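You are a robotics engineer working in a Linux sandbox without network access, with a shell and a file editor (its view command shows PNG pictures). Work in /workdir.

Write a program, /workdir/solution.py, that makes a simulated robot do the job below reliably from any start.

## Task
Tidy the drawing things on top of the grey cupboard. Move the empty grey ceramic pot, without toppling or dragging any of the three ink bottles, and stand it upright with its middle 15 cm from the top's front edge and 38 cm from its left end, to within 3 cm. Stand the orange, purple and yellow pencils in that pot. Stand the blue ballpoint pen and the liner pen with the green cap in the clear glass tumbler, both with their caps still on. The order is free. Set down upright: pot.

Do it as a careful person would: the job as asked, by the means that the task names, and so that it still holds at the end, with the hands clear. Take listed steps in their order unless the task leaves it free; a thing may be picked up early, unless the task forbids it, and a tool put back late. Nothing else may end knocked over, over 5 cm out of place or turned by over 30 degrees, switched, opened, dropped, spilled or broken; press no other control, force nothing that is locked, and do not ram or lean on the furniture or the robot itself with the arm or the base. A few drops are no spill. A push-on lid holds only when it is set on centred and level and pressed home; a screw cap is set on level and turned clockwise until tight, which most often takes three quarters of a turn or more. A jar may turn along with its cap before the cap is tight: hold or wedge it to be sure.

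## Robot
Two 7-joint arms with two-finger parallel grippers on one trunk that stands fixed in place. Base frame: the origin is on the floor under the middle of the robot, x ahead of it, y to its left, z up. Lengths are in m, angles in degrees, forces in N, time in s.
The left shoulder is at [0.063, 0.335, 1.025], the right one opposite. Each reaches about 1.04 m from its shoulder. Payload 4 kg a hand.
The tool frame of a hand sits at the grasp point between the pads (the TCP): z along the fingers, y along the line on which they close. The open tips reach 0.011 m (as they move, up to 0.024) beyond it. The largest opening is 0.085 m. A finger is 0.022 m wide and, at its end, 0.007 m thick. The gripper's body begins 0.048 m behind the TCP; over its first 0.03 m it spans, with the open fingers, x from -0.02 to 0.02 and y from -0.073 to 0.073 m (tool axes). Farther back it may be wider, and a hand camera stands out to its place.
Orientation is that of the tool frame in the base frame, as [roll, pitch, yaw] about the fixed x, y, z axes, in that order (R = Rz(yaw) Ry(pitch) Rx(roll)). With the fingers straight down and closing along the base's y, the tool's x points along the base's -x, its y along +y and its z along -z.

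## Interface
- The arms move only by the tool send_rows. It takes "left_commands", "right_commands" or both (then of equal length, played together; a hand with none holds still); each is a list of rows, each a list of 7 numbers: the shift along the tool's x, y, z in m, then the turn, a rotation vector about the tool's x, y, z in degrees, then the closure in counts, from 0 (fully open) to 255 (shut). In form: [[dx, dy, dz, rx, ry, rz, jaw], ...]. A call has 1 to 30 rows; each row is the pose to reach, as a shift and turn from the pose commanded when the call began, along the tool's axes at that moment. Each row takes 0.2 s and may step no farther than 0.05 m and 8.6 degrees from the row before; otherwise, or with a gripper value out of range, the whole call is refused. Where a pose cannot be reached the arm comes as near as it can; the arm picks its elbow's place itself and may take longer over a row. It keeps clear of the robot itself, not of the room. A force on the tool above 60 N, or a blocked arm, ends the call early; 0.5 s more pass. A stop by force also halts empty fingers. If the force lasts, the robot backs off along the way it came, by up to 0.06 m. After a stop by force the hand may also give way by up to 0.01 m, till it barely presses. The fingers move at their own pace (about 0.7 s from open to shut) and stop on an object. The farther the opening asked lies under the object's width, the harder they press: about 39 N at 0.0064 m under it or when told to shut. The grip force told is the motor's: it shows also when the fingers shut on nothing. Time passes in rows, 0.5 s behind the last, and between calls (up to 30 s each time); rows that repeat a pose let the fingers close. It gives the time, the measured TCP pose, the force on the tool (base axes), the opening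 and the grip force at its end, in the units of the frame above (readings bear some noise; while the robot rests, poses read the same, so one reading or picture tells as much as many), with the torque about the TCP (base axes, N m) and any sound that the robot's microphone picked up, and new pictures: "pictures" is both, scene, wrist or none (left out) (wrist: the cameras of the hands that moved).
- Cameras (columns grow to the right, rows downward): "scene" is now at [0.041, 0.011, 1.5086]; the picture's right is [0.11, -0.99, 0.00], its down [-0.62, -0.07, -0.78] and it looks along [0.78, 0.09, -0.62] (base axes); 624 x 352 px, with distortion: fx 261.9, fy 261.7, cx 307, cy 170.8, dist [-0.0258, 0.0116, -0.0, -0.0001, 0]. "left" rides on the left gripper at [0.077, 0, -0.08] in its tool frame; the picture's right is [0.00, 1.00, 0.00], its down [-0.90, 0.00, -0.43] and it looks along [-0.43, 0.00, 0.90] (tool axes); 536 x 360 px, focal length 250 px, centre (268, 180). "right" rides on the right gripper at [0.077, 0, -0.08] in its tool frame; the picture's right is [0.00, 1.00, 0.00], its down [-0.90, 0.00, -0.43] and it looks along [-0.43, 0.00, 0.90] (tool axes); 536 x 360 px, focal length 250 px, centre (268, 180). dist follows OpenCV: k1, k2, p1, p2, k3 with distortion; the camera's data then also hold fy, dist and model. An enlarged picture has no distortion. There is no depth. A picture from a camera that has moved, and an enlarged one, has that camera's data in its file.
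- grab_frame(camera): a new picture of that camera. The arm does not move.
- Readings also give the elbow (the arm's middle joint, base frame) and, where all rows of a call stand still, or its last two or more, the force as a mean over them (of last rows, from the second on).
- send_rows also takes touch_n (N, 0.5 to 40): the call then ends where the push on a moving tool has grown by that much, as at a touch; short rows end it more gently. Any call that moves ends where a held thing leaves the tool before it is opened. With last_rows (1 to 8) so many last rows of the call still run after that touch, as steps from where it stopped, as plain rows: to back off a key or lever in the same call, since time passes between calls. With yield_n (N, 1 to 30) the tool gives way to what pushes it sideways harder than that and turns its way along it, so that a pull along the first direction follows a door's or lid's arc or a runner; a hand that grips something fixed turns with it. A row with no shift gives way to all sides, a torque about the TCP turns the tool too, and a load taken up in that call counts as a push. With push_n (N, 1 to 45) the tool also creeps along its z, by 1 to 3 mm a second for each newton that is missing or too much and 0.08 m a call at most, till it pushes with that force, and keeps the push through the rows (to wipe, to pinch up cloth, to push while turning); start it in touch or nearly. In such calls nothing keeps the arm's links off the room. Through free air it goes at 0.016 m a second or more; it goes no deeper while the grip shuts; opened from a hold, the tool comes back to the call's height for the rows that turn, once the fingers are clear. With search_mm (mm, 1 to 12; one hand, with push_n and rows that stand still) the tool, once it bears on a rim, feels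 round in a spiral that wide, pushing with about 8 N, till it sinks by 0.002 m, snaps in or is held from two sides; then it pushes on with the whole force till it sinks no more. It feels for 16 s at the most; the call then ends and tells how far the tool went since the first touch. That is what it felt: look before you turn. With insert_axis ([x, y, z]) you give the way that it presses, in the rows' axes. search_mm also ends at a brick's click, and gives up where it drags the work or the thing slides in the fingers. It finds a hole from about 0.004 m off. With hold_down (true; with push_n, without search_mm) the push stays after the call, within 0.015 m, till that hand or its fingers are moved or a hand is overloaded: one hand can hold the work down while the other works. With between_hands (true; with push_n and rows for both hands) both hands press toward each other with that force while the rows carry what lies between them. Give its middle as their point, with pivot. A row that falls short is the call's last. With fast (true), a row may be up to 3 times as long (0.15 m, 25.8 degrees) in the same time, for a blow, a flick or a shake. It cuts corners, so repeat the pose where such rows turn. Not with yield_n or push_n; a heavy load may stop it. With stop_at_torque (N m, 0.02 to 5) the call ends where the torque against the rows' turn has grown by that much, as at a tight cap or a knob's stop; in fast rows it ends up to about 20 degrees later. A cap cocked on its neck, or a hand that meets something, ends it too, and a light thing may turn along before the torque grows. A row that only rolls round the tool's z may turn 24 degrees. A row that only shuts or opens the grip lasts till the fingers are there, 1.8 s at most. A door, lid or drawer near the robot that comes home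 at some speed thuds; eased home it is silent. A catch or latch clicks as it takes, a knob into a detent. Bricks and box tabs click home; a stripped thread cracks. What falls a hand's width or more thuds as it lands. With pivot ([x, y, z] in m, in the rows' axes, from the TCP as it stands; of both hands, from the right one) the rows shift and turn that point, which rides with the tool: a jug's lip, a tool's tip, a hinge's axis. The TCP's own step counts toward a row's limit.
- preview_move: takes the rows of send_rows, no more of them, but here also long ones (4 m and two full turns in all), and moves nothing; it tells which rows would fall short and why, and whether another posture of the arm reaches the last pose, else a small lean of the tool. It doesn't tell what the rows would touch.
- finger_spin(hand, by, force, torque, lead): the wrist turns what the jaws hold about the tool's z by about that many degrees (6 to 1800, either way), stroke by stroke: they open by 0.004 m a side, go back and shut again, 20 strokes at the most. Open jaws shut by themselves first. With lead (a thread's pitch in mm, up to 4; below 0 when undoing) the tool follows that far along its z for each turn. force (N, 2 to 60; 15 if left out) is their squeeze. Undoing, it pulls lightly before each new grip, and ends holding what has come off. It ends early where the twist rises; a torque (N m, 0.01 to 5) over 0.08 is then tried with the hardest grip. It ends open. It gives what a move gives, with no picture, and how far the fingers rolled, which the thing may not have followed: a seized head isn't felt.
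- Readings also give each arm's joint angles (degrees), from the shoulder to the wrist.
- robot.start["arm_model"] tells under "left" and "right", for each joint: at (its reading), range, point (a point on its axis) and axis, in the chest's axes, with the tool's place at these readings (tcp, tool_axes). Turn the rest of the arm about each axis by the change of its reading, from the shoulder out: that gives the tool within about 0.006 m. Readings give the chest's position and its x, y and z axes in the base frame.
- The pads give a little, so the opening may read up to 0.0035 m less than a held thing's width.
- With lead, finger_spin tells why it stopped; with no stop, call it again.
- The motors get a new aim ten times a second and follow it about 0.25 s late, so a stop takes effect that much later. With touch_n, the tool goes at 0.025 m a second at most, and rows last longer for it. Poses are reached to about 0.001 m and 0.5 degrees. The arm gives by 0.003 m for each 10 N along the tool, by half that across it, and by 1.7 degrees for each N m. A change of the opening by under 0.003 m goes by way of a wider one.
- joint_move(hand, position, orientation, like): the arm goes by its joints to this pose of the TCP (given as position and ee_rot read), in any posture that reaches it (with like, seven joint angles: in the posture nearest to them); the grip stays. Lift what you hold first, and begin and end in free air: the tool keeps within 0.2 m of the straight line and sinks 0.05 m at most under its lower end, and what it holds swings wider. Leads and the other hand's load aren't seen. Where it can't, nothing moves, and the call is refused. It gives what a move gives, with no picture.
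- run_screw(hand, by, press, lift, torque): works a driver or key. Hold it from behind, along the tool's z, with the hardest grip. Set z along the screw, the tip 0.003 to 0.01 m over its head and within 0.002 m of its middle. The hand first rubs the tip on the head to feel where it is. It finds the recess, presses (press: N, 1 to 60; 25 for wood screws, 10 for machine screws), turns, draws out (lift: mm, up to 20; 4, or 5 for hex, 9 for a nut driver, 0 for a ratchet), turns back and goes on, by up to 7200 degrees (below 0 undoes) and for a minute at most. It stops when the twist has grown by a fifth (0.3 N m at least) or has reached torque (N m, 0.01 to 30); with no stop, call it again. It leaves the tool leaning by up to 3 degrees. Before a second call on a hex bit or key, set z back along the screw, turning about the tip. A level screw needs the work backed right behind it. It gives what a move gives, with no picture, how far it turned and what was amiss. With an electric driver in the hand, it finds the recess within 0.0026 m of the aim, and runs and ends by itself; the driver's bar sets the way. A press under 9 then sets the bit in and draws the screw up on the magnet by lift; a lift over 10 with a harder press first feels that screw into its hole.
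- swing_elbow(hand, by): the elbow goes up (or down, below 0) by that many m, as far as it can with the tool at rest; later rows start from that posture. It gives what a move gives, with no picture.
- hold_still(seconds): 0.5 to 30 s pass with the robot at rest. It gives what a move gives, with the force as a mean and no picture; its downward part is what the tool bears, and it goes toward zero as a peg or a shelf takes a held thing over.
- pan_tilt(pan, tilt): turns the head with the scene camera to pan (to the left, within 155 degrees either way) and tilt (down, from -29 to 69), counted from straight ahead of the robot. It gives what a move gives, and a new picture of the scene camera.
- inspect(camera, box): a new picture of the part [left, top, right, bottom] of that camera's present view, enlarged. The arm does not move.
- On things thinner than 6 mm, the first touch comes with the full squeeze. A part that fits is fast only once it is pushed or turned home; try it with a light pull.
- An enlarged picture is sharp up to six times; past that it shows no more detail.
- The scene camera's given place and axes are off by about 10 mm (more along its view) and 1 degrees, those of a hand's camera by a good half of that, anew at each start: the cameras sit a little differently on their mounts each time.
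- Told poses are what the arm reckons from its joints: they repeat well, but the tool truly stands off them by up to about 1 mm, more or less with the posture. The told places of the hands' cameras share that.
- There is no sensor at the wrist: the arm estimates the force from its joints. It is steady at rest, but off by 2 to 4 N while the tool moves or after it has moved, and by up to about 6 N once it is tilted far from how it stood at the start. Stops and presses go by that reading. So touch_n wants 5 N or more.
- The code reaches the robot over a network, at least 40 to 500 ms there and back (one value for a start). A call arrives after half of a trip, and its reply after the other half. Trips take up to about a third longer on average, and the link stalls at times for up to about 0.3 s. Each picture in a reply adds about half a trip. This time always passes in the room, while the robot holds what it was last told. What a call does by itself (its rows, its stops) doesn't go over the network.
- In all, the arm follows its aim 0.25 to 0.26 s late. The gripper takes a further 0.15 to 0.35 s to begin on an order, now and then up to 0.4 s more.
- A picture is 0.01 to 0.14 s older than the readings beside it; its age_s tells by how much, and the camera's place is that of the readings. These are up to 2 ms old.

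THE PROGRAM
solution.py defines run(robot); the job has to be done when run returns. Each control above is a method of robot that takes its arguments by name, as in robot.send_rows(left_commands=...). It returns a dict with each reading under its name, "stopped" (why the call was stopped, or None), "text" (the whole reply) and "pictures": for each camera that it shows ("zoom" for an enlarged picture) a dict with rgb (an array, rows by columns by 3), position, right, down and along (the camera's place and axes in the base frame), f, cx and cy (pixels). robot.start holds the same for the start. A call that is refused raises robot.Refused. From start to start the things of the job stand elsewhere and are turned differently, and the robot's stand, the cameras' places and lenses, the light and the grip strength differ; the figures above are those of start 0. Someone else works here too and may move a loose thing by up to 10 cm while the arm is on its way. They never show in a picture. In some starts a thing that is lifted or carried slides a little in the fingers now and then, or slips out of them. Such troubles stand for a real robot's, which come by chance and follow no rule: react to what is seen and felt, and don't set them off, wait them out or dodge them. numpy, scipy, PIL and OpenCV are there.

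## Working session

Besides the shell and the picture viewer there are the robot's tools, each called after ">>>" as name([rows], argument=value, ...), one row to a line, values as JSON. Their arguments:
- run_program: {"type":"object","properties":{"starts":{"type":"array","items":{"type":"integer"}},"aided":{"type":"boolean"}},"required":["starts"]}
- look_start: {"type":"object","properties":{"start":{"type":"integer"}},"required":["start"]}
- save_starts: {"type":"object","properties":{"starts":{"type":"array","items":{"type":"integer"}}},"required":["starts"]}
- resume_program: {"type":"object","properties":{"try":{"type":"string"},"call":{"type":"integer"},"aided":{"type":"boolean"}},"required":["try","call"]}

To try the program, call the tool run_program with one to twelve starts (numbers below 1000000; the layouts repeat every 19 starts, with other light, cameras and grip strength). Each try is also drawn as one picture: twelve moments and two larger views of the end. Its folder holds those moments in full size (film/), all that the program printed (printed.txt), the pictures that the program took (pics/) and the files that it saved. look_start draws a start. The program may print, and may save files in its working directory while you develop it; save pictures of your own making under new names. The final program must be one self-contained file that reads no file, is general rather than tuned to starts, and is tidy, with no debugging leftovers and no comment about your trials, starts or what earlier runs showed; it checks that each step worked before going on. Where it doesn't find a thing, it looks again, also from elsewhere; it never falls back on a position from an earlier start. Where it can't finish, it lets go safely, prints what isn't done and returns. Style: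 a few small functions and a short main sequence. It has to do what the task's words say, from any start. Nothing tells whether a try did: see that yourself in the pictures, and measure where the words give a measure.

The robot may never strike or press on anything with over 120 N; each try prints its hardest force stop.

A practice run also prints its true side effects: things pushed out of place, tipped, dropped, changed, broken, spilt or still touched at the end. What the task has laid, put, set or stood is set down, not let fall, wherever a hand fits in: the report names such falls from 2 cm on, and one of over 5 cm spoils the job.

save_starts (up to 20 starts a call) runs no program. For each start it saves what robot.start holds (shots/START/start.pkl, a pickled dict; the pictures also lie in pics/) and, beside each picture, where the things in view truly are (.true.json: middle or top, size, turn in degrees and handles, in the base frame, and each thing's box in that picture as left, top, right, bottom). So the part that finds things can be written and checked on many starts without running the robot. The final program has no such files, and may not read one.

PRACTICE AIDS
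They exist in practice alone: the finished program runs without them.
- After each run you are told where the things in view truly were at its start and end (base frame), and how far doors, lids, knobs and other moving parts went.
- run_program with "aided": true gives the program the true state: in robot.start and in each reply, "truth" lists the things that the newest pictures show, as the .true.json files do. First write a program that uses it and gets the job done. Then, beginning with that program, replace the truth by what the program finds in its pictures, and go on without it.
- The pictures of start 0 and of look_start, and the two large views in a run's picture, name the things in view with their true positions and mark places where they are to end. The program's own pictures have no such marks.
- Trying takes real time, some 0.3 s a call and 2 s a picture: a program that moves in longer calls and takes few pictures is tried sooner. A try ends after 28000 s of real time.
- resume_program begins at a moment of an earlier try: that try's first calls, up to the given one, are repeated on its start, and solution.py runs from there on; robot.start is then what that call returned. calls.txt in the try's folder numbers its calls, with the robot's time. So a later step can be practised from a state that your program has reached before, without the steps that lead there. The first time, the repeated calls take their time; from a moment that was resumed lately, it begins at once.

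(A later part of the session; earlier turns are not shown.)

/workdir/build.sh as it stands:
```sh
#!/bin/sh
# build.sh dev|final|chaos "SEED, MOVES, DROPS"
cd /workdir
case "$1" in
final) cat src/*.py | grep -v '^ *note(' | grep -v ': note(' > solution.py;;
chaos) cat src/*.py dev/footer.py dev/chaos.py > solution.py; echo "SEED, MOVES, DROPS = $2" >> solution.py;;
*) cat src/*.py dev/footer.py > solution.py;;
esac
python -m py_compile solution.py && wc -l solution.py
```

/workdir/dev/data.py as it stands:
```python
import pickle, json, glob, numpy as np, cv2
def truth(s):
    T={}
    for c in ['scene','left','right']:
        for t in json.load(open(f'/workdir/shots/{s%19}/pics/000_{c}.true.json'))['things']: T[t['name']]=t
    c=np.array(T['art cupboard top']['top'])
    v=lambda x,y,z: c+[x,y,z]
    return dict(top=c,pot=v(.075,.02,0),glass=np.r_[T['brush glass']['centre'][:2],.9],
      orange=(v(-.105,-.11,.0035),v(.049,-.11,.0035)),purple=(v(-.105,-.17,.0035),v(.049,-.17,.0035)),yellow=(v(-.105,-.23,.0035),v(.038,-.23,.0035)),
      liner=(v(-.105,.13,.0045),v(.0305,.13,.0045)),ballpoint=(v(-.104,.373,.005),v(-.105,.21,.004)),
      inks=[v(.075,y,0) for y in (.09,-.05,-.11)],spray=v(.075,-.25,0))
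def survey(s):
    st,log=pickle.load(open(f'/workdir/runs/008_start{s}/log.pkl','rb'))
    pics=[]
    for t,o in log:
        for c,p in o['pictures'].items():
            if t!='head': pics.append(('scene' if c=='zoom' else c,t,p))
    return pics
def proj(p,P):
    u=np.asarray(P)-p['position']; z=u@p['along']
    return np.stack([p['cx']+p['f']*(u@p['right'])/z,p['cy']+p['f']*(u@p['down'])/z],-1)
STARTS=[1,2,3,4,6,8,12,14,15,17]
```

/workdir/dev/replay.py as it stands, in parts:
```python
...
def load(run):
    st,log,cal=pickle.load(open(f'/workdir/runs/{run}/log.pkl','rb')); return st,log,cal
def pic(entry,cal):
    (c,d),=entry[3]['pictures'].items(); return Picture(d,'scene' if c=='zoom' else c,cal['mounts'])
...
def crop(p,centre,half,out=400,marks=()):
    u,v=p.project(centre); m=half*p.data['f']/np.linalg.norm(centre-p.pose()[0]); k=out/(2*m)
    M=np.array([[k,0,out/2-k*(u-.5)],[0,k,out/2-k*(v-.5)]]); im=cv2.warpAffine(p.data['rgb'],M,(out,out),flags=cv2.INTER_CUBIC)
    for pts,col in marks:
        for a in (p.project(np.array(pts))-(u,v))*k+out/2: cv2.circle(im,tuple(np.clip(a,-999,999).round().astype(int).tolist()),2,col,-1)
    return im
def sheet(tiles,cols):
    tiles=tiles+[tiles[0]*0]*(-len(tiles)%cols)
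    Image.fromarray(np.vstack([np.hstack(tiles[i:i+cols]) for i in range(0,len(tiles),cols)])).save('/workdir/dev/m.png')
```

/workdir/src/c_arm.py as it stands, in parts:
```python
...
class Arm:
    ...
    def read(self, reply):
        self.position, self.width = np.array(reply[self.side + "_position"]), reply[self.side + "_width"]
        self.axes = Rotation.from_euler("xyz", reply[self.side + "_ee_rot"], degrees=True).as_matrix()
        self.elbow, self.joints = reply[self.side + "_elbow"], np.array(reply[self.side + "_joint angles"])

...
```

```bash
cd /workdir && cat src/c_arm.py src/d_scene.py
```

```text
# ---------------------------------------------------------------- the arms

OPEN, PINCH, LET_GO = 0.085, 0.028, 0.022       # finger openings
LOWEST_ELBOW = 1.2
NO_LOAD = np.zeros((0, 4))                      # a hand's load is given as spheres, like the hand itself
FINGERTIP = 0.020                               # how far a pinched stick lies beyond the tool's origin


def aim(azimuth, tilt, roll=0):
    """Tool axes with the fingers tilted from straight down toward the azimuth. Roll 180 puts the camera on top."""
    return Rotation.from_euler("ZYZ", [azimuth, 180 - tilt, roll], degrees=True).as_matrix()


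def hand_spheres(opening):
    """Spheres (x, y, z, radius) in the tool's frame that cover the hand and the wrist."""
    half, tip = opening / 2, 0.024 - 0.013 * (opening / OPEN) ** 2
    finger = [(x, half + 0.003, tip - back, 0.005) for x in (-0.006, 0.006) for back in (0.005, 0.015, 0.025)]
    finger += [(0, half + 0.009, tip - 0.037, 0.013), (0, half + 0.020, tip - 0.054, 0.013),
               (0, 0.6 * half + 0.035, tip - 0.073, 0.013), (0, 0.2 * half + 0.050, tip - 0.092, 0.013),
               (0, 0.5 * half + 0.010, -0.056, 0.018)]
    body = [(0, 0, z, 0.043) for z in (-0.105, -0.145, -0.185, -0.225, -0.265)] + [(0, 0, -0.315, 0.06)]
    body += [(0.077, 0, -0.095, 0.032), (-0.05, 0, -0.12, 0.03), *((0.06, y, -0.18, 0.03) for y in (-0.025, 0.025))]
    return np.concatenate([finger, np.multiply(finger, (1, -1, 1, 1)), body])


def stick_spheres(stick, head, axis):
    return np.array([(*(head + along * axis), stick.radius) for along in np.linspace(0, stick.length, 20)])


def placed(spheres, poses):
    """The spheres of the tool's frame as they lie in the base frame at each pose."""
    return np.array([np.c_[position + spheres[:, :3] @ axes.T, spheres[:, 3]] for position, axes in poses])


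def gaps(spheres, solids):
    """For each set of spheres, the least distance to the solids."""
    x, y, z, radius = np.moveaxis(spheres, -1, 0)[..., None]
    across = abs(np.hypot(x - solids[:, 0], y - solids[:, 1]) - solids[:, 2]) - solids[:, 3]
    upright = np.maximum(solids[:, 4] - z, z - solids[:, 5])
    return (np.hypot(np.maximum(across, 0), np.maximum(upright, 0)) - radius).min(axis=(-2, -1))


def straight(corners, axes, step):
    """Poses along the straight lines from corner to corner."""
    return [(corners[0], axes)] + [(a + k * (b - a), axes) for a, b in zip(corners, corners[1:])
                                   for k in np.linspace(0, 1, int(np.linalg.norm(b - a) / step) + 2)[1:]]


def paced(poses, step=0.025, angle=0.1):
    """Thins closely spaced poses to one for each row of a move."""
    kept = poses[:1]
    for position, axes in poses:
        if np.linalg.norm(position - kept[-1][0]) > step or angle_between(axes, kept[-1][1]) > angle:
            kept.append((position, axes))
    return kept[1:] + poses[-1:]


class Arm:
    """One arm: its latest readings and its plain moves. A pose is a pair of position and axes."""

    def __init__(self, robot, side):
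        self.robot, self.side, self.outward = robot, side, 1 if side == "left" else -1
        self.opening, self.load = OPEN, NO_LOAD
        self.read(robot.start)

    def read(self, reply):
        self.position, self.width = np.array(reply[self.side + "_position"]), reply[self.side + "_width"]
        self.axes = Rotation.from_euler("xyz", reply[self.side + "_ee_rot"], degrees=True).as_matrix()
        self.elbow, self.joints = reply[self.side + "_elbow"], np.array(reply[self.side + "_joint angles"])

    def is_at(self, position, axes, distance=0.005, angle=0.04):
        return np.linalg.norm(position - self.position) < distance and angle_between(axes, self.axes) < angle

    def is_stretched(self):
        return self.joints[3] < 12

    def holds(self):
        return self.opening == 0 and self.width > 0.003

    def spheres(self):
        return np.concatenate([hand_spheres(max(self.width, self.opening)), self.load])

    def rows(self, poses):
        jaw = round(255 * (1 - self.opening / OPEN))
        moves = [np.r_[(position - self.position) @ self.axes, np.degrees(turn_vector(self.axes.T @ axes))]
                 for position, axes in poses]
        return {self.side + "_commands": [[*move.tolist(), jaw] for move in moves]}

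    def can_follow(self, poses):
        text = self.robot.preview_move(**self.rows(paced(poses, 0.05, 0.25)[-30:]))["text"]
        if "every row is in reach" not in text: note("PREVIEW", text)
        return "every row is in reach" in text

    def follow(self, poses, **options):
        """Sends the hand through the poses. Tells whether it got to the end without being stopped."""
        for first in range(0, len(poses), 20):
            reply = self.robot.send_rows(**self.rows(poses[first:first + 20]), **options)
            self.read(reply)
            if reply["stopped"] or not self.is_at(*poses[first:first + 20][-1]):
                return False
        return True

    def sweep(self, poses):
        """Follows a way that turns the hand far, and keeps the elbow from sinking toward the furniture meanwhile."""
        for first in range(0, len(poses), 10):
            if not self.follow(poses[first:first + 10]):
                return False
            if self.elbow[2] < LOWEST_ELBOW:
                self.read(self.robot.swing_elbow(hand=self.side, by=LOWEST_ELBOW + 0.08 - self.elbow[2]))
        return True

    def go(self, *corners, axes=None, step=0.015):
        """Moves the hand straight from corner to corner, after at most a slight turn."""
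        if not self.follow(straight([self.position, *corners], self.axes if axes is None else axes, step)):
            raise Setback(f"the {self.side} hand was stopped on its way")

    def feel_down(self, depth, step=0.001, force=6):
        """Lowers the hand by up to that depth. Tells whether it met something."""
        return not self.follow(straight([self.position, self.position - depth * UP], self.axes, step), touch_n=force)

    def set_fingers(self, opening):
        self.opening = opening
        self.follow([(self.position, self.axes)])
        if opening:
            self.load = NO_LOAD

    def take_posture(self, position, axes, joints):
        """Goes to the pose by the joints, if need be in stages. That undoes the drift of the elbow and wrist."""
        pose = {"position": position.tolist(), "orientation": Rotation.from_matrix(axes).as_euler("xyz", True).tolist()}
        for share in (1, 0.5, 1, 0.3, 0.5, 1):
            if self.is_at(position, axes) and abs(joints - self.joints).max() < 20:
                return
            like = self.joints + share * (joints - self.joints)
            with suppress(self.robot.Refused):
                self.read(self.robot.joint_move(hand=self.side, like=like.tolist(), **pose))


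# ---------------------------------------------------------------- the cupboard's top

PARKED_JOINTS = [-10, 8, 45, 105, -65, 80, 110]
LEAST_CUP_MATCH = 0.22


def cheapest(options, count):
    """The first few of (cost, option) pairs by their cost."""
    return sorted(options, key=lambda pair: pair[0])[:count]


class Scene:
    """What is known of the cupboard's top and the things on it, and moves that keep clear of them."""

    def __init__(self, robot):
        self.robot, self.arms = robot, (Arm(robot, "left"), Arm(robot, "right"))
        self.mounts = {camera: np.zeros(6) for camera in ("left", "right", "scene")}
        self.head = Picture(robot.pan_tilt(pan=0, tilt=42)["pictures"]["scene"], "scene", self.mounts)
        self.top = 0.88                                                 # a worktop within reach, until measured
        self.normals, self.distances = heading(np.radians([180, -90, 0, 90])), np.array([-0.35, 0.55, 1.1, 0.55])
        self.bottles, self.rims, self.sticks = {}, {}, {}

    def pot_goal(self):
        xy = np.linalg.solve(self.normals[[0, 3], :2], self.distances[[0, 3]] - (POT_FROM_FRONT, POT_FROM_LEFT))
        return at_height(xy, self.top)

    def room_for_pot(self):
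        return np.array([(*self.pot_goal()[:2], 0, POT.radius + 0.008, 0, self.top + POT.height)])

    def places(self, step, margin=0.0):
        """Points all over the top."""
        points = grid(np.arange(0.2, 1.3, step), np.arange(-0.8, 0.8, step))
        return points[(points @ self.normals[:, :2].T < self.distances - margin).all(axis=1)]

    def hand_view(self, arm):
        return Picture(self.robot.grab_frame(camera=arm.side)["pictures"][arm.side], arm.side, self.mounts)

    def head_view(self, places, height):
        """An enlarged picture of the head camera that takes in the room over those places."""
        pixels = self.head.project(np.r_[at_height(places, self.top), at_height(places, self.top + height)])
        box = np.clip([pixels.min(axis=0) - 4, pixels.max(axis=0) + 4], 0, self.head.rgb.shape[1::-1])
        reply = self.robot.inspect(camera="scene", box=box.astype(int).ravel().tolist())
        return Picture(reply["pictures"]["zoom"], "scene", self.mounts)

    def tour(self):
        """Pictures from above with both hand cameras."""
        pictures = []
        for arm in self.arms:
            for x, z, axes in ((0.55, 1.18, aim(0, 8)), (0.63, 1.22, aim(-5 * arm.outward, 40, 180))):
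                self.travel(arm, (np.array([x, 0.17 * arm.outward, z]), axes))
                pictures.append(self.hand_view(arm))
            self.park(arm)
        return pictures

    def overview(self):
        """Pictures of the whole top from both parked hands and from the head."""
        for arm in self.arms:
            self.park(arm)
        return [*map(self.hand_view, self.arms), self.head_view(self.places(0.02), 0.18)]

    def calibrate(self):
        """Measures how the cameras sit, the height of the top and its edges."""
        pictures = self.tour() + self.overview()
        for _ in range(2):
            self.top, marks = adjust_cameras(sightings(pictures, self.top, self.places(0.003)), self.mounts, self.top)
        self.normals, self.distances = find_edges(pictures, at_height(np.median(marks, axis=0), self.top))

    def survey(self):
        """Finds all things afresh, and looks from more sides if one is missing."""
        pictures = self.overview()
        if not self.find_things(pictures):
            self.find_things(self.tour() + pictures)

    def find_things(self, pictures):
        places = self.places(0.003, -0.01)
        self.bottles = {kind: find_bottles(pictures, kind, self.top, places) for kind in (INK_BOTTLES, SPRAY_BOTTLE)}
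        cups = {cup: find_cup(pictures, cup, self.top + cup.height, places) for cup in (POT, GLASS)}
        self.rims = {cup: rim for cup, (rim, score) in cups.items() if score > LEAST_CUP_MATCH}
        poses = {stick: find_stick(pictures, stick, self.top, places, self.rims.get(stick.cup)) for stick in STICKS}
        self.sticks = {stick: pose for stick, pose in poses.items() if pose}
        note(cups.values(), self.bottles.values())
        return (len(self.rims) == 2 and len(self.sticks) == len(STICKS)
                and all(len(found) == kind.count for kind, found in self.bottles.items()))

    def stands(self, stick):
        return stick in self.sticks and abs(self.sticks[stick][1][2]) > 0.5

    def refind_cup(self, cup, pictures):
        """Updates the place of the cup and of what stands in it. Gives how far it has moved."""
        near = self.rims[cup][:2] + grid(*[np.arange(-0.12, 0.121, 0.003)] * 2)
        rim, score = find_cup(pictures, cup, self.top + cup.height, near)
        note("refind", cup.name, rim, score)
        if score < LEAST_CUP_MATCH:
            raise Setback(f"the {cup.name} is not where it was")
        shift, self.rims[cup] = rim - self.rims[cup], rim
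        for stick, (head, axis) in self.sticks.items():
            if stick.cup == cup and self.stands(stick):
                self.sticks[stick] = head + shift, axis
        return np.linalg.norm(shift)

    def solids(self, without=()):
        """The obstacles as upright tubes: x, y, radius, half the wall's thickness, lower and upper end."""
        solids = {"top": [(0, 0, 0, 9, 0, self.top)],
                  "wall": [(*(self.normals[2, :2] * (self.distances[2] + 99.01)), 0, 99, 0, 9)]}
        for kind, found in self.bottles.items():
            solids[kind] = [(*xy, 0, radius, 0, self.top + height) for xy in found for radius, height in kind.shape]
        for cup, (x, y, z) in self.rims.items():
            solids[cup] = [(x, y, cup.radius, cup.wall / 2, 0, z)]
        for stick, pose in self.sticks.items():
            solids[stick] = [(x, y, 0, r, z - r, z + r) for x, y, z, r in stick_spheres(stick, *pose)]
        return np.array([row for thing, rows in solids.items() if thing not in without for row in rows])

    def route(self, arm, poses):
        """A short way to the first pose that keeps the hand and its load clear and lets it go on through the rest."""
        position, axes = poses[0]
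        time = np.linspace(0, 1, 241)[:, None]
        progress, swell = ramp(time, 0.08, 0.92), ramp(np.minimum(time, 1 - time), 0, 0.25)
        swing = turn_vector(least_turn(arm.axes[:, 2], axes[:, 2]))
        roll = turn_vector((turn(swing) @ arm.axes).T @ axes)
        spheres, solids, ways = arm.spheres(), self.solids(), []
        for twist in (roll, roll - np.copysign(2 * np.pi, roll[2]) * UP):
            turns = [turn(share * swing) @ arm.axes @ turn(share * twist) for share in progress]
            options = []
            for back, up in product((0, 0.06, 0.12), (0, 0.03, 0.06, 0.1, 0.16)):
                way = list(zip(arm.position + progress * (position - arm.position) + swell * (-back, 0, up), turns))
                room = gaps(placed(spheres, way[::6]), solids)
                if room.min() > min(room[0], room[-1], 0.005) - 0.002:
                    crowding = np.sum(np.minimum(room - min(0.025, max(room[0], room[-1])), 0) ** 2)
                    options.append((2 * back + up + 0.05 * abs(twist[2]) + 200 * crowding, way))
            ways += [(cost, paced(way)) for cost, way in cheapest(options, 2)]
        return next((way for _, way in cheapest(ways, 4) if arm.can_follow(way + poses)), None)

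    def start_best(self, options, opening, purpose):
        """Of options (cost, (arm, poses, *details)), takes the cheapest that the arm can carry out and brings the
        hand to its first pose. Gives the arm and the details."""
        for _, (arm, poses, *details) in cheapest(options, 24):
            arm.opening, held = opening, arm.holds()
            way = self.route(arm, poses)
            if way and arm.sweep(way) and not arm.is_stretched():
                return arm, *details
            if held and not arm.holds():
                raise Setback("what the hand held has slipped out")
        raise Setback(f"no hand can {purpose}")

    def travel(self, arm, pose):
        self.start_best([(0, (arm, [pose]))] * 2, arm.opening or PINCH, "get to its viewpoint")

    def park(self, arm):
        pose = np.array([0.5, 0.42 * arm.outward, 1.2]), aim(-35 * arm.outward, 65, 180)
        if not arm.is_at(*pose):
            try:
                self.travel(arm, pose)
            except Setback:
                arm.follow(straight([arm.position, at_height(arm.position, self.top + 0.35)], arm.axes, 0.015))
            arm.take_posture(*pose, PARKED_JOINTS)
```

```bash
cd /workdir && cat src/e_job.py; cat dev/exp.py; tail -3 solution.py
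```

```text
# ---------------------------------------------------------------- moving the pot

POT_GRIP = 0.077 * UP       # the fingers take the pot just under its rim, above the ink bottles


def choose_pot_way(scene, start, goal):
    """The corners of the lowest and shortest clear way for the pot's foot."""
    ring = POT.radius * heading(np.arange(24) * np.pi / 12)
    wall = np.array([(x, y, z, 0.003) for x, y, _ in ring for z in (0.003, 0.04, 0.08)])
    solids = scene.solids(without=("top", POT, *filter(scene.stands, STICKS)))
    for lift in (0.017 * UP, 0.08 * UP, 0.115 * UP):
        ways = []
        for detour in at_height(grid(*[np.arange(-0.15, 0.151, 0.03)] * 2), 0):
            way = [start, start + lift, (start + goal) / 2 + detour + lift, goal + lift]
            room = gaps(placed(wall, straight(way[1:], np.eye(3), 0.01)), solids)
            if room.min() > min(room[0] - 0.002, 0.005):
                ways.append((np.linalg.norm(detour) - 20 * min(room.min(), 0.008), way))
        if ways:
            return cheapest(ways, 1)[0][1]
    raise Setback("there is no clear way for the pot")


def reach_for_pot(scene, way):
    """Brings a hand before the pot, from a side that leaves it room all the way. Gives the arm and its axes."""
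    options, solids = [], scene.solids(without=(POT,))
    for arm, azimuth, tilt in product(scene.arms, range(-75, 76, 15), (45, 60, 75)):
        axes = aim(azimuth, tilt, 180)
        back = 0.02 * UP - 0.08 * axes[:, 2]
        corners = [way[0] + back, *way, at_height(way[-1], scene.top), way[-1] + back]
        poses = straight([corner + POT_GRIP for corner in corners], axes, 0.02)
        room = gaps(placed(hand_spheres(OPEN), poses), solids).min()
        if room > 0:
            cost = abs(azimuth + 30 * arm.outward) / 30 + abs(tilt - 60) / 15 + (arm.side == "right")
            options.append((cost - 400 * min(room, 0.012), (arm, poses, axes)))
    return scene.start_best(options, OPEN, "take hold of the pot")


def move_pot(scene):
    way = choose_pot_way(scene, at_height(scene.rims[POT], scene.top), scene.pot_goal())
    arm, axes = reach_for_pot(scene, way)
    for standoff in (0.04, 0):
        if scene.refind_cup(POT, [scene.hand_view(arm)]) > 0.012:
            raise Setback("the pot has been moved")
        start = at_height(scene.rims[POT], scene.top)
        arm.go(start + POT_GRIP - standoff * axes[:, 2], step=0.01)
    arm.set_fingers(0)
    try:
        if abs(arm.width - 2 * POT.radius - POT.wall) > 0.008:
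            raise Setback("the fingers did not close on the pot")
        arm.go(arm.position + way[1] - way[0], step=0.005)
        arm.go(*[corner + POT_GRIP for corner in way[2:]], step=0.012)
    finally:
        if arm.holds():
            arm.feel_down(arm.position[2] - POT_GRIP[2] - scene.top + 0.012)
        arm.set_fingers(OPEN)
        scene.rims[POT] = at_height(arm.position, scene.top + POT.height)
        arm.go(arm.position - 0.08 * axes[:, 2] + 0.01 * UP)


# ---------------------------------------------------------------- moving a pen or pencil

OVER_CUP = 0.11 * UP        # how far over its place on the bottom a stick is held to be looked at


def pinch_pose(head, axis, grip, head_up, tilt):
    """The hand's pose for pinching a lying stick, with the camera toward the end that is to go up."""
    axes = aim(np.degrees(bearing(axis if head_up else -axis)), tilt)
    return head + grip * axis - FINGERTIP * axes[:, 2], axes


def reach_for_stick(scene, stick):
    """Brings a hand over the lying stick. Gives the arm and how it is to pinch. A grip near an end is best;
    any other serves to lay the stick down where there is more room."""
    options, solids = [], scene.solids(without=("top", stick))
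    grips = [(stick.barrel[0], True, 0), (stick.barrel[1], False, 2.5)]
    grips += product(np.linspace(*stick.barrel, 5), (True, False), [8])
    for arm, (grip, head_up, cost), tilt in product(scene.arms, grips, (5, 12, -5, -12, 20)):
        position, axes = pinch_pose(*scene.sticks[stick], grip, head_up, tilt)
        poses = straight([position + 0.09 * UP, position], axes, 0.015)
        room = gaps(placed(hand_spheres(PINCH), poses), solids).min()
        if room > 0.001:
            far_arm = (arm.side == "left") != (stick.cup == GLASS)
            cost += (tilt / 12) ** 2 + (tilt < 0) + 2 * far_arm - 300 * min(room, 0.008)
            options.append((cost, (arm, poses, grip, head_up, tilt)))
    return scene.start_best(options, PINCH, f"take hold of the {stick.name}")


def pick_up(scene, stick):
    """Gives the arm that holds the stick, and the stick's (head, axis) in the tool's frame."""
    arm, grip, head_up, tilt = reach_for_stick(scene, stick)
    note("pinch", arm.side, grip, head_up, tilt)
    head, axis = scene.sticks[stick]
    for height in (0.03, 0.007):
        (seen_head, seen_axis), score = find_turned([scene.hand_view(arm)], stick, head, axis, grip, UP)
        note("close", score, seen_head - head, seen_axis)
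        if score < 0.25 or np.linalg.norm(seen_head - head) > 0.015 or seen_axis @ axis < 0.992:
            raise Setback(f"the {stick.name} has been moved")
        head, axis = seen_head, seen_axis
        position, axes = pinch_pose(head, axis, grip, head_up, tilt)
        arm.go(position + height * UP, axes=axes, step=0.01)
    if not arm.feel_down(0.018):
        raise Setback(f"the fingertips did not find the top beside the {stick.name}")
    arm.set_fingers(0)
    if not stick.radius + 0.001 < arm.width < 2 * stick.radius + 0.005:
        arm.set_fingers(PINCH)
        raise Setback(f"the fingers did not close on the {stick.name}")
    head = at_height(head, arm.position[2] + FINGERTIP * axes[2, 2] - 0.001)
    held = (head - arm.position) @ arm.axes * (1, 0, 1), unit(axis @ arm.axes * (1, 0, 1))
    arm.load = stick_spheres(stick, *held)
    del scene.sticks[stick]
    return arm, held


def refind_held(scene, arm, stick, held, pictures):
    """How the stick lies in the fingers now: it may have slid or swivelled between the pads."""
    head, axis = arm.position + arm.axes @ held[0], arm.axes @ held[1]
    grip = (FINGERTIP * UP - held[0]) @ held[1]
    (head, axis), score = find_turned(pictures, stick, head, axis, grip, arm.axes[:, 1])
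    note("held", score, (head - arm.position) @ arm.axes - held[0], axis @ arm.axes - held[1])
    if score > 0.2:
        held = (head - arm.position) @ arm.axes, axis @ arm.axes
        arm.load = stick_spheres(stick, *held)
    return held


def insertions(scene, arm, cup):
    """Ways to lower the held stick to the cup's bottom, leaning toward the rim and clear of the others."""
    foot, tip = sorted(arm.load[[0, -1], :3], key=lambda end: end[0])
    bottom = scene.rims[cup] - (cup.height - cup.bottom) * UP
    in_view = np.degrees(bearing(bottom)) - 52 * arm.outward
    options, hand, solids, others = [], hand_spheres(LET_GO), scene.solids(), scene.solids(without=("top", cup))
    for azimuth, side in product(in_view + np.arange(-30, 61, 15) * arm.outward, range(-150, 181, 30)):
        lean, level = heading(np.radians(azimuth + side)), aim(azimuth, 90, 180)
        axes = least_turn(level @ (tip - foot), UP + 0.2 * lean) @ level
        position = bottom + (cup.radius - 0.027) * lean - axes @ foot
        poses = straight([position + OVER_CUP, position, position - 0.05 * axes[:, 2]], axes, 0.015)
        room, beside = gaps(placed(hand, poses), solids).min(), gaps(placed(arm.load, poses[:-4]), others).min()
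        if room > 0.004:
            cost = abs(azimuth - in_view) / 30 + abs(side) / 120 + angle_between(axes, arm.axes)
            options.append((cost - 400 * min(room, 0.015) - 400 * min(beside, 0.004), (arm, poses)))
    return options


def insert(scene, arm, stick, held):
    """Holds the stick over its cup, checks both by sight, lowers it until it meets the bottom and lets go."""
    cup, other_arm = stick.cup, next(other for other in scene.arms if other is not arm)
    scene.start_best(insertions(scene, arm, cup), 0, f"get to the {cup.name}")
    for _ in range(5):
        around, seen_from = scene.rims[cup][:2] + grid((-0.13, 0.13), (-0.14, 0.14)), (arm.position, arm.axes)
        pictures = [scene.head_view(around, 0.27), scene.hand_view(other_arm)]
        scene.refind_cup(cup, pictures)
        held = refind_held(scene, arm, stick, held, pictures)
        scene.start_best(insertions(scene, arm, cup), 0, f"get to the {cup.name}")
        if not arm.is_at(*seen_from, distance=0.02, angle=0.1):
            continue
        above = arm.position
        if not arm.feel_down(OVER_CUP[2] - 0.012, step=0.005, force=8):
            arm.feel_down(0.027, step=0.0015)
        note("lowered", arm.position - above + OVER_CUP)
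        if not arm.holds():
            raise Setback(f"the {stick.name} slipped out of the fingers")
        if above[2] - arm.position[2] > OVER_CUP[2] - 0.03:
            arm.set_fingers(LET_GO)
            scene.sticks[stick] = arm.position + arm.axes @ held[0], arm.axes @ held[1]
            return arm.go(arm.position - 0.05 * arm.axes[:, 2], step=0.01)
        arm.go(above)
    raise Setback(f"the {stick.name} would not go into the {cup.name}")


def lay_down(scene, arm, stick):
    """Lays the held stick on a free and handy part of the top, or failing that on what is beneath it."""
    head, tail = arm.load[[0, -1], :3]
    handy = scene.pot_goal() + (0, 0.14 if stick.cup == GLASS else -0.14, 0)
    places = at_height(scene.places(0.03, 0.09), scene.top + stick.radius)
    options, spheres, solids = [], arm.spheres(), np.r_[scene.solids(without=("top",)), scene.room_for_pot()]
    for upright in (aim(azimuth, 0) for azimuth in range(-180, 180, 45)):
        level = at_height(upright @ (tail - head), 0)
        axes = least_turn(upright @ (tail - head), level) @ upright
        positions = places - axes @ (head + tail) / 2
        room = gaps(placed(spheres, [(position, axes) for position in positions]), solids)
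        costs = np.linalg.norm(places - handy, axis=1) + abs(bearing(level) + 0.4) / 10 - 10 * np.minimum(room, 0.02)
        options += cheapest([(cost, (arm, straight([position + 0.03 * UP, position], axes, 0.03)))
                             for cost, position in zip(costs[room > 0.003], positions[room > 0.003])], 3)
    with suppress(Setback):
        scene.start_best(options, 0, "lay down what it holds")
    if arm.holds():
        arm.feel_down(arm.position[2] - scene.top, step=0.0015)
    arm.set_fingers(PINCH)
    arm.go(arm.position + 0.05 * UP)


@contextmanager
def in_hand(scene, stick):
    """Picks the stick up, and lays it down again if it is still held afterwards."""
    arm, held = pick_up(scene, stick)
    try:
        arm.go(arm.position + 0.04 * UP + 0.008 * unit(at_height(arm.axes[:, 0], 0)), step=0.01)
        yield arm, held
    finally:
        if arm.holds():
            lay_down(scene, arm, stick)
        arm.load = NO_LOAD


# ---------------------------------------------------------------- the job

MOST_TRIES = 6


def undone(scene):
    """The things that are not seen in their places, in the order in which they are best done."""
    pot_placed = POT in scene.rims and np.linalg.norm(scene.rims[POT][:2] - scene.pot_goal()[:2]) < 0.02
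    return [POT] * (not pot_placed) + [stick for stick in STICKS if not scene.stands(stick)]


def next_thing(scene, tries):
    """Of the things still to be done, the one least tried. The pencils wait for the pot."""
    things = undone(scene)
    ready = [thing for thing in things if thing == POT or thing.cup not in things]
    return min((thing for thing in ready if tries[thing] < MOST_TRIES), key=tries.get, default=None)


def put_in_place(scene, thing):
    in_the_way = [stick for stick, pose in scene.sticks.items()
                  if not scene.stands(stick) and gaps(stick_spheres(stick, *pose), scene.room_for_pot()) < 0]
    if thing == POT and in_the_way:
        with in_hand(scene, in_the_way[0]):
            print(f"Laying the {in_the_way[0].name} aside to make room for the pot.")
    elif thing == POT and POT in scene.rims:
        move_pot(scene)
    elif thing in scene.sticks and thing.cup in scene.rims:
        with in_hand(scene, thing) as (arm, held):
            insert(scene, arm, thing, held)
    else:
        raise Setback(f"the {thing.name} or its holder is not to be seen")


def attempt(scene, step, *arguments):
    """Tells whether the step worked, and says why if it did not."""
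    try:
        step(scene, *arguments)
        return True
    except (Setback, scene.robot.Refused) as trouble:
        print("Setback:", trouble)
        return False


def run(robot):
    scene, tries = Scene(robot), dict.fromkeys((POT, *STICKS), 0)
    if any(attempt(scene, Scene.calibrate) for _ in range(3)):
        attempt(scene, Scene.survey)
        while thing := next_thing(scene, tries):
            tries[thing] += 1
            attempt(scene, put_in_place, thing)
            attempt(scene, Scene.survey)
    left_over = ", ".join(thing.name for thing in undone(scene))
    print(f"Not done: {left_over}." if left_over else "All done.")

# EXP
def insertions(scene, arm, cup):
    foot, tip = sorted(arm.load[[0, -1], :3], key=lambda end: end[0])
    ball = np.linalg.norm(tip - foot) > 0.16
    sides, off, slope, wide = BALL if ball else LINER
    bottom = scene.rims[cup] - (cup.height - cup.bottom) * UP
    in_view = np.degrees(bearing(bottom)) - 52 * arm.outward
    options, hand, solids, others = [], hand_spheres(wide), scene.solids(), scene.solids(without=("top", cup))
    for azimuth, side in product(in_view + np.arange(-30, 61, 15) * arm.outward, sides):
        lean, level = heading(np.radians(azimuth + side)), aim(azimuth, 90, 180)
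        axes = least_turn(level @ (tip - foot), UP + slope * lean) @ level
        position = bottom + off * lean - axes @ foot
        poses = straight([position + OVER_CUP, position, position - 0.05 * axes[:, 2]], axes, 0.015)
        room, beside = gaps(placed(hand, poses), solids).min(), gaps(placed(arm.load, poses[:-4]), others).min()
        if room > 0.002:
            cost = abs(azimuth - in_view) / 30 + angle_between(axes, arm.axes)
            options.append((cost - 400 * min(room, 0.015) - 400 * min(beside, 0.004), (arm, poses)))
    arm.wide = wide
    return options
_sf = Arm.set_fingers
def set_fingers(self, opening):
    if opening == LET_GO:
        for o in np.linspace(0.012, self.wide, 7): _sf(self, o)
        self.robot.grab_frame(camera="left")
    else: _sf(self, opening)
Arm.set_fingers = set_fingers
def next_thing(scene, tries):
    return next((k for k in STICKS[:2] if not tries[k]), None)
def next_thing(scene, tries):
    return next((k for k in STICKS[:2] if not tries[k]), None)
LINER, BALL = ((0,), 0.0115, 0.2, 0.022), ((-90, 90), 0.0115, 0.2, 0.04)
```

```bash
cd /workdir && ./build.sh final && ls runs/017_start41 runs/017_start41/film && cat runs/017_start41/printed.txt && cat runs/017_start41/notes.txt | cut -c1-220 | tail -50
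```

```text
934 solution.py
runs/017_start41:
calls.txt
film
film.png
log.pkl
notes.txt
pics
printed.txt
solution.py

runs/017_start41/film:
00_0s.png
01_7s.png
02_25s.png
03_37s.png
04_69s.png
05_82s.png
06_98s.png
07_111s.png
08_124s.png
09_139s.png
10_166s.png
11_184s.png
Not done: pot, orange pencil, purple pencil, yellow pencil.
[66]    travel/start_best/sweep left 1 t 120.8 [0.5011, 0.42, 1.2001] [-0.2, -0.8, -1.3] 0.022 [-46.5, 4.5, 3.7, 106.3, -67.7, 77.2, 107.2] [0.079, 0.358, 1.4439] 
[67]    joint_move 123.2 [-12.8, 4.5, 40.5, 107.4, -69.4, 80.6, 108.7] None
[70] liner pen lying 0.12 (array([1.063, 0.055, 0.908]), array([-0.998,  0.057,  0.   ]))
[70] liner pen standing 0.438 (array([0.915, 0.038, 1.045]), array([-0.131,  0.194, -0.972]))
[70] ballpoint pen lying 0.607 (array([0.6  , 0.375, 0.908]), array([-0.017, -1.   ,  0.   ]))
[70] orange pencil lying 0.752 (array([ 0.6  , -0.11 ,  0.907]), array([ 1.   , -0.007,  0.   ]))
[70] purple pencil lying 0.743 (array([ 0.6  , -0.17 ,  0.907]), array([1., 0., 0.]))
[70] yellow pencil lying 0.797 (array([ 0.599, -0.23 ,  0.907]), array([1.   , 0.004, 0.   ]))
[70] dict_values([(array([0.778, 0.019, 0.993]), 0.575955331325531), (array([0.891, 0.073, 0.994]), 0.4562643766403198)]) dict_values([[array([ 0.78, -0.11]), array([ 0.78 , -0.049]), array([0.781, 0.089])], [array([ 0.7
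[72]    reach_for_stick/start_best/sweep left 10 t 133.1 [0.5448, 0.3767, 1.1194] [-0.7, -1.7, -0.5] 0.028 [6.1, 10.6, 39.4, 95.4, -45.7, 69.2, 26.3] [0.1408, 0.3279, 1.438] 
[73]    reach_for_stick/start_best/sweep left 10 t 135.7 [0.5886, 0.3337, 1.0369] [-1.0, -1.8, -1.3] 0.028 [21.1, 31.8, 47.3, 74.2, -32.7, 82.2, -50.3] [0.2729, 0.2561, 1.3801] 
[74]    reach_for_stick/start_best/sweep left 3 t 136.8 [0.5985, 0.3231, 1.0182] [-1.9, -0.8, -1.0] 0.028 [22.6, 38.1, 49.5, 67.9, -32.7, 87.5, -65.9] [0.3061, 0.2361, 1.3529] 
[74] pinch left 0.053 True 5
[75] close 0.852 [ 0.001 -0.002  0.   ] [-0.013 -1.     0.   ]
[76]    in_hand/pick_up/go left 8 t 139.5 [0.5999, 0.3223, 0.9573] [-0.7, 0.1, -0.6] 0.028 [23.6, 41.1, 49.3, 75.2, -35.5, 79.2, -63.3] [0.3201, 0.225, 1.3391] 
[77] close 0.833 [-0.001 -0.     0.   ] [-0.008 -1.     0.   ]
[78]    in_hand/pick_up/go left 4 t 141.1 [0.6004, 0.3218, 0.9343] [0.7, -0.8, -0.7] 0.028 [23.2, 42.7, 48.3, 76.8, -36.2, 76.9, -62.5] [0.3281, 0.2229, 1.331] 
[79]    in_hand/pick_up/feel_down left 20 t 145.1 [0.6005, 0.3211, 0.9246] [-1.4, -0.6, 0.3] 0.028 [23.3, 43.1, 47.9, 77.8, -36.6, 75.4, -62.1] [0.3299, 0.222, 1.329] ["stopped in row 17 (left hand): the force on the too
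[80]    pick_up/set_fingers/set_fingers left 1 t 146.2 [0.6005, 0.3217, 0.9252] [-0.7, -0.6, 1.7] 0.008 [23.3, 43.1, 48.0, 77.8, -36.6, 75.4, -62.5] [0.3299, 0.222, 1.329] 
[81]    __enter__/in_hand/go left 6 t 148.0 [0.6009, 0.3302, 0.9651] [-1.4, -1.2, -2.2] 0.008 [22.1, 40.9, 48.6, 73.6, -34.6, 80.8, -63.9] [0.3211, 0.2321, 1.3403] 
[83]    insert/start_best/sweep left 10 t 150.9 [0.6868, 0.2384, 1.053] [1.1, -1.7, -2.4] 0.008 [13.0, 33.2, 31.3, 71.9, -48.8, 69.9, -12.7] [0.289, 0.284, 1.375] 
[84]    insert/start_best/sweep left 10 t 153.5 [0.7757, 0.1462, 1.1113] [1.1, -0.3, -0.7] 0.008 [5.5, 34.6, 12.4, 75.1, -73.3, 50.5, 55.2] [0.3, 0.3128, 1.3701] 
[85]    insert/start_best/sweep left 9 t 155.8 [0.8515, 0.0649, 1.1346] [1.3, -1.8, -1.0] 0.008 [3.5, 46.6, -1.5, 73.3, -114.3, 46.0, 139.6] [0.3649, 0.3168, 1.314] 
[87] refind glass tumbler [0.89  0.073 0.994] 0.416
[87] held 0.251 [ 0.001 -0.    -0.001] [ 0.  0. -0.]
[89]    insert/start_best/sweep left 1 t 157.2 [0.8515, 0.0649, 1.1312] [1.1, -2.0, -1.4] 0.008 [3.6, 46.6, -1.4, 73.4, -114.0, 45.8, 139.7] [0.365, 0.3159, 1.314] 
[90]    put_in_place/insert/feel_down left 20 t 161.8 [0.8515, 0.065, 1.0381] [1.2, -0.1, -2.4] 0.008 [3.5, 54.2, -1.5, 76.9, -122.5, 51.2, 152.8] [0.4011, 0.314, 1.271] 
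[91]    put_in_place/insert/feel_down left 1 t 162.5 [0.852, 0.0654, 1.0333] [0.2, -1.3, -1.7] 0.008 [3.3, 54.9, -1.4, 76.5, -122.0, 51.7, 152.7] [0.4041, 0.316, 1.267] 
[92]    put_in_place/insert/feel_down left 19 t 166.4 [0.8509, 0.065, 1.0214] [1.2, -2.3, -0.8] 0.008 [3.4, 56.1, -1.4, 76.8, -123.1, 52.8, 154.5] [0.4089, 0.3148, 1.2601] ["stopped in row 17 (left hand): the force on th
[92] lowered [-0.001  0.     0.   ]
[93]    insert/set_fingers/set_fingers left 1 t 167.9 [0.852, 0.065, 1.0207] [0.0, -1.8, -3.0] 0.011 [3.4, 56.1, -1.3, 76.6, -122.6, 52.4, 153.7] [0.4089, 0.3148, 1.2601] 
[94]    insert/set_fingers/set_fingers left 1 t 169.1 [0.852, 0.065, 1.0207] [0.1, -1.9, -3.0] 0.016 [3.4, 56.1, -1.3, 76.6, -122.6, 52.4, 153.7] [0.4089, 0.3148, 1.2601] 
[95]    insert/set_fingers/set_fingers left 1 t 170.4 [0.852, 0.065, 1.0207] [0.0, -1.7, -3.2] 0.022 [3.4, 56.1, -1.3, 76.6, -122.6, 52.4, 153.7] [0.4089, 0.3148, 1.2601] 
[96]    insert/set_fingers/set_fingers left 1 t 171.8 [0.852, 0.065, 1.0207] [-0.2, -1.4, -3.4] 0.026 [3.4, 56.1, -1.3, 76.6, -122.6, 52.4, 153.7] [0.4089, 0.3148, 1.2601] 
[97]    insert/set_fingers/set_fingers left 1 t 172.9 [0.852, 0.065, 1.0207] [-0.2, -1.6, -3.5] 0.03 [3.4, 56.1, -1.3, 76.6, -122.6, 52.4, 153.7] [0.4089, 0.3148, 1.2601] 
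[98]    insert/set_fingers/set_fingers left 1 t 173.9 [0.852, 0.065, 1.0207] [-0.4, -1.4, -3.3] 0.036 [3.4, 56.1, -1.3, 76.6, -122.6, 52.4, 153.7] [0.4089, 0.3148, 1.2601] 
[99]    insert/set_fingers/set_fingers left 1 t 175.1 [0.852, 0.065, 1.0206] [-0.2, -1.3, -3.4] 0.04 [3.4, 56.1, -1.3, 76.6, -122.6, 52.4, 153.7] [0.4089, 0.3148, 1.2601] 
[101]    put_in_place/insert/go left 7 t 177.1 [0.8167, 0.1009, 1.026] [0.6, -2.2, -2.9] 0.04 [0.1, 51.9, -0.8, 85.7, -122.4, 57.3, 157.0] [0.391, 0.3351, 1.2849] 
[103]    travel/start_best/sweep left 10 t 180.0 [0.6432, 0.2741, 1.1199] [0.3, -2.0, -1.4] 0.04 [-15.6, 20.8, 7.1, 112.3, -98.8, 60.8, 135.1] [0.203, 0.376, 1.418] 
[104]    travel/start_best/sweep left 9 t 182.3 [0.5013, 0.4203, 1.201] [2.2, -2.0, -2.2] 0.04 [-31.6, 4.5, 20.0, 106.5, -68.6, 79.1, 107.9] [0.0871, 0.3529, 1.444] 
[105]    joint_move 184.1 [-12.9, 4.7, 40.6, 107.3, -69.5, 81.1, 109.0] None
[108] liner pen lying 0.126 (array([1.063, 0.055, 0.908]), array([-0.998,  0.057,  0.   ]))
[108] liner pen standing 0.425 (array([0.918, 0.038, 1.045]), array([-0.154,  0.194, -0.969]))
[108] ballpoint pen lying 0.158 (array([ 0.795, -0.035,  0.908]), array([ 0.196, -0.981,  0.   ]))
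[108] ballpoint pen standing 0.491 (array([0.821, 0.078, 1.043]), array([ 0.606, -0.05 , -0.794]))
[108] orange pencil lying 0.742 (array([ 0.6  , -0.11 ,  0.907]), array([ 1.   , -0.007,  0.   ]))
[108] purple pencil lying 0.744 (array([ 0.6  , -0.17 ,  0.907]), array([ 1.   , -0.004,  0.   ]))
[108] yellow pencil lying 0.793 (array([ 0.599, -0.23 ,  0.907]), array([1., 0., 0.]))
[108] dict_values([(array([0.778, 0.019, 0.993]), 0.5762858986854553), (array([0.891, 0.073, 0.994]), 0.39159417152404785)]) dict_values([[array([ 0.78 , -0.109]), array([ 0.78 , -0.049]), array([0.78 , 0.089])], [array(
[108] PRINT Not done: pot, orange pencil, purple pencil, yellow pencil.
```

```bash
cd /workdir && cat dev/replay.py dev/t_lean.py dev/footer.py; ls dev
```

```text
import pickle,sys,time,glob
sys.path.insert(0,'/workdir/dev')
from types import SimpleNamespace as NS
from PIL import Image
from data import truth
exec(''.join(open(f).read() for f in sorted(glob.glob('/workdir/src/*.py'))))
np.set_printoptions(precision=3,suppress=True,linewidth=200)
def note(*a): pass
def load(run):
    st,log,cal=pickle.load(open(f'/workdir/runs/{run}/log.pkl','rb')); return st,log,cal
def pic(entry,cal):
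    (c,d),=entry[3]['pictures'].items(); return Picture(d,'scene' if c=='zoom' else c,cal['mounts'])
def arm_at(st,log,i,side):
    a=Arm(NS(start=st),side)
    for e in log[:i+1]:
        if side+'_position' in e[3]: a.read(e[3])
    return a
def crop(p,centre,half,out=400,marks=()):
    u,v=p.project(centre); m=half*p.data['f']/np.linalg.norm(centre-p.pose()[0]); k=out/(2*m)
    M=np.array([[k,0,out/2-k*(u-.5)],[0,k,out/2-k*(v-.5)]]); im=cv2.warpAffine(p.data['rgb'],M,(out,out),flags=cv2.INTER_CUBIC)
    for pts,col in marks:
        for a in (p.project(np.array(pts))-(u,v))*k+out/2: cv2.circle(im,tuple(np.clip(a,-999,999).round().astype(int).tolist()),2,col,-1)
    return im
def sheet(tiles,cols):
    tiles=tiles+[tiles[0]*0]*(-len(tiles)%cols)
    Image.fromarray(np.vstack([np.hstack(tiles[i:i+cols]) for i in range(0,len(tiles),cols)])).save('/workdir/dev/m.png')
exec(open('/workdir/dev/replay.py').read())
import re
for run in sys.argv[1:]:
    st,log,cal=load(run); out=[]
    for i,e in enumerate(log):
        if e[0]=='send_rows' and e[2][-3:-1]==['insert','set_fingers']:
            side='left' if 'left_commands' in e[1] else 'right'; a=arm_at(st,log,i,side)
            up=a.axes@np.array([np.cos(np.radians(5)),0,np.sin(np.radians(5))]); az=np.degrees(bearing(a.axes[:,2]))
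            out.append(f"{side[0]} az{az:.0f} lean@{np.degrees(bearing(up)):.0f}/{np.degrees(np.arccos(up[2])):.0f}")
    L=[l for l in open(f'/workdir/runs/{run}/notes.txt') if 'standing' in l][-5:]; fin=[]
    for l in L:
        v=np.array([float(x) for x in re.findall(r'array\(\[(.*?)\]\)',l)[1].split(',')]); v*=np.sign(v[2])
        fin.append(f"{np.degrees(bearing(v)):.0f}/{np.degrees(np.arccos(v[2])):.0f}")
    print(run,' | '.join(f'{a} -> {b}' for a,b in zip(out,fin)))


# DEV
import pickle as _pickle, traceback as _tb, sys as _sys
np.set_printoptions(precision=3, suppress=True, linewidth=200)
_LOG, _NOTES = [], open("notes.txt", "w")
def note(*a):
    print(f"[{len(_LOG)}]", *[round(x, 3) if isinstance(x, float) else x for x in a], file=_NOTES, flush=True)
class _Spy:
    def __init__(s, r): s.r = r; s.start = r.start; s.Refused = r.Refused
    def __getattr__(s, name):
        def call(**kw):
            f = _sys._getframe(1); stack = []
            while f and f.f_code.co_name != "run": stack.append(f.f_code.co_name); f = f.f_back
            o = getattr(s.r, name)(**kw)
            _LOG.append((name, kw, stack[::-1], o))
            if name in ("joint_move", "swing_elbow"): note("  ", name, o["time"], o[kw["hand"] + "_joint angles"], o["stopped"])
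            if name == "send_rows":
                side = "left" if "left_commands" in kw else "right"
                extra = [l for l in o["text"].split("\n") if not l.startswith(("left_", "right_", "time", "chest", "head", "left joints", "right joints"))]
                note("  ", "/".join(stack[::-1][-4:-1]), side, len(kw[side + "_commands"]), "t", o["time"], *[o[side + k] for k in ("_position", "_wrist_force", "_width", "_joint angles", "_elbow")], extra or "")
            return o
        return call
_run, _Scene = run, Scene
_SC = []
class Scene(_Scene):
    def __init__(s, r): super().__init__(r); _SC.append(s)
_print = print
def print(*a, **k):
    _print(*a, **k)
    if "file" not in k: note("PRINT", *a)
def run(robot):
    try: _run(_Spy(robot))
    finally:
        s = _SC[0]
        _pickle.dump((robot.start, _LOG, dict(top=s.top, mounts=s.mounts, normals=s.normals, distances=s.distances)), open("log.pkl", "wb"))
b_see_old.py
c_arm_old.py
cal_1.pkl
cal_12.pkl
cal_14.pkl
cal_15.pkl
cal_17.pkl
cal_2.pkl
cal_3.pkl
cal_4.pkl
cal_6.pkl
cal_8.pkl
chaos.py
data.py
exp.py
fake.py
footer.py
kin.py
m.png
m_a.png
m_b.png
mont.py
new_bottles.py
o1.txt
o2.txt
proto1.py
replay.py
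s0.png
s1.png
s2.png
s3.png
s4.png
s5.png
s6.png
src_v1
src_v2
t_bias.py
t_cal.py
t_find.py
t_held.py
t_ik.py
t_ink.py
t_ink2.py
t_ink3.py
t_lean.py
t_park.py
t_stand.py
t_stress.py
t_troubles.py
```

View /workdir/runs/017_start41/film.png

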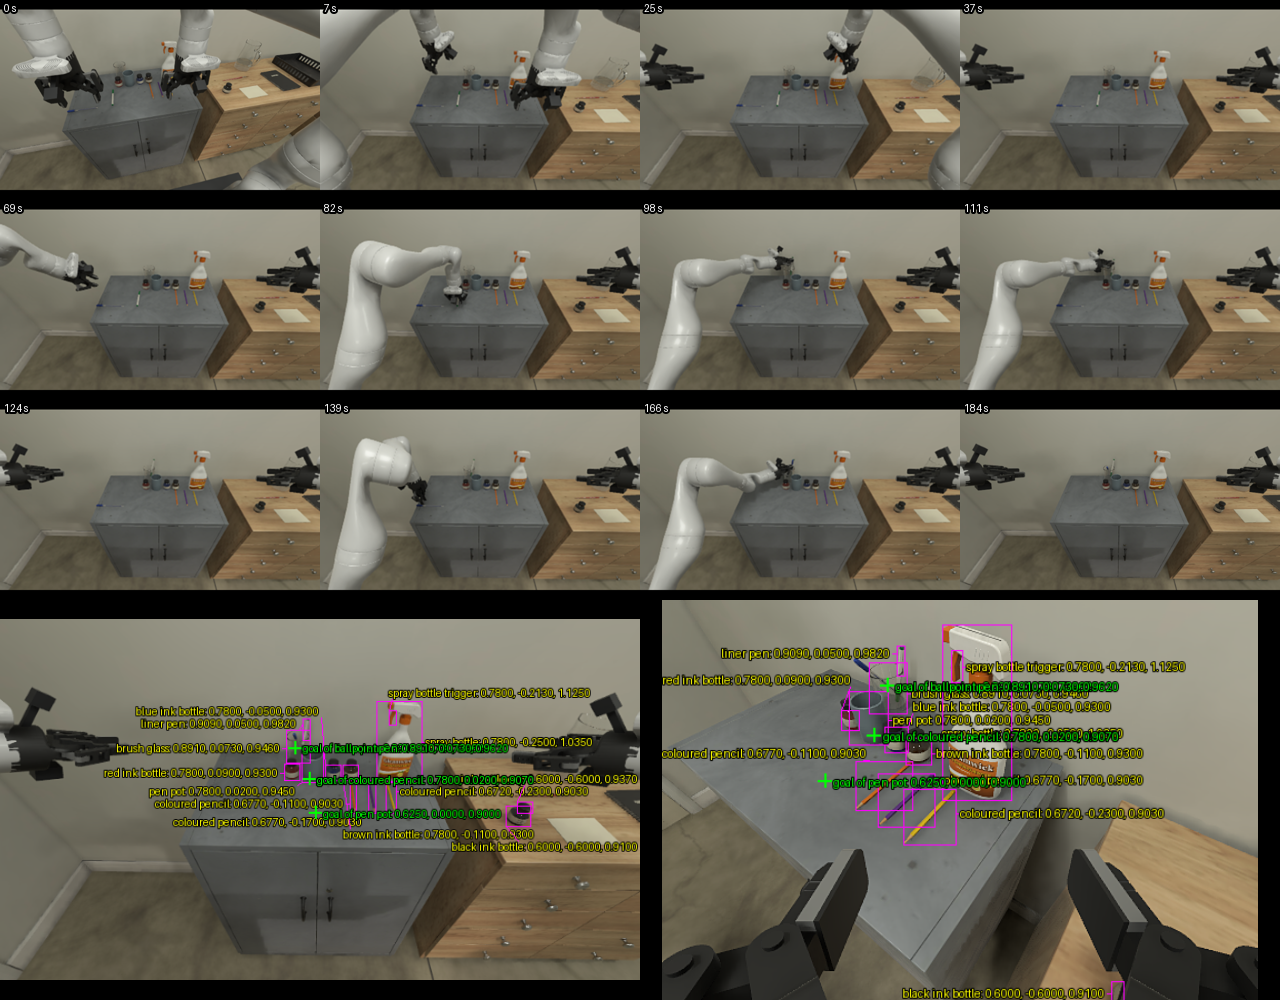

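```bash
cd /workdir && cat > dev/t_rel.py <<'E'
exec(open('/workdir/dev/replay.py').read())
tiles=[]
for run in sys.argv[1:]:
    st,log,cal=load(run)
    import re
    L=[l for l in open(f'/workdir/runs/{run}/notes.txt') if 'refind glass' in l][-1]
    rim=np.array([float(x) for x in re.findall(r'\[([^\]]*)\]',L)[1].split()])
    idx=[i for i,e in enumerate(log) if e[3].get('pictures')][-4:]
    for i in idx:
        p=pic(log[i],cal)
        tiles.append(crop(p,rim,0.11,300) if i!=idx[0] else cv2.resize(p.data['rgb'],(300,300)))
sheet(tiles,4)
E
python dev/t_rel.py 017_start41 017_start23 017_start26 017_start33
```

```text
(no output)
```

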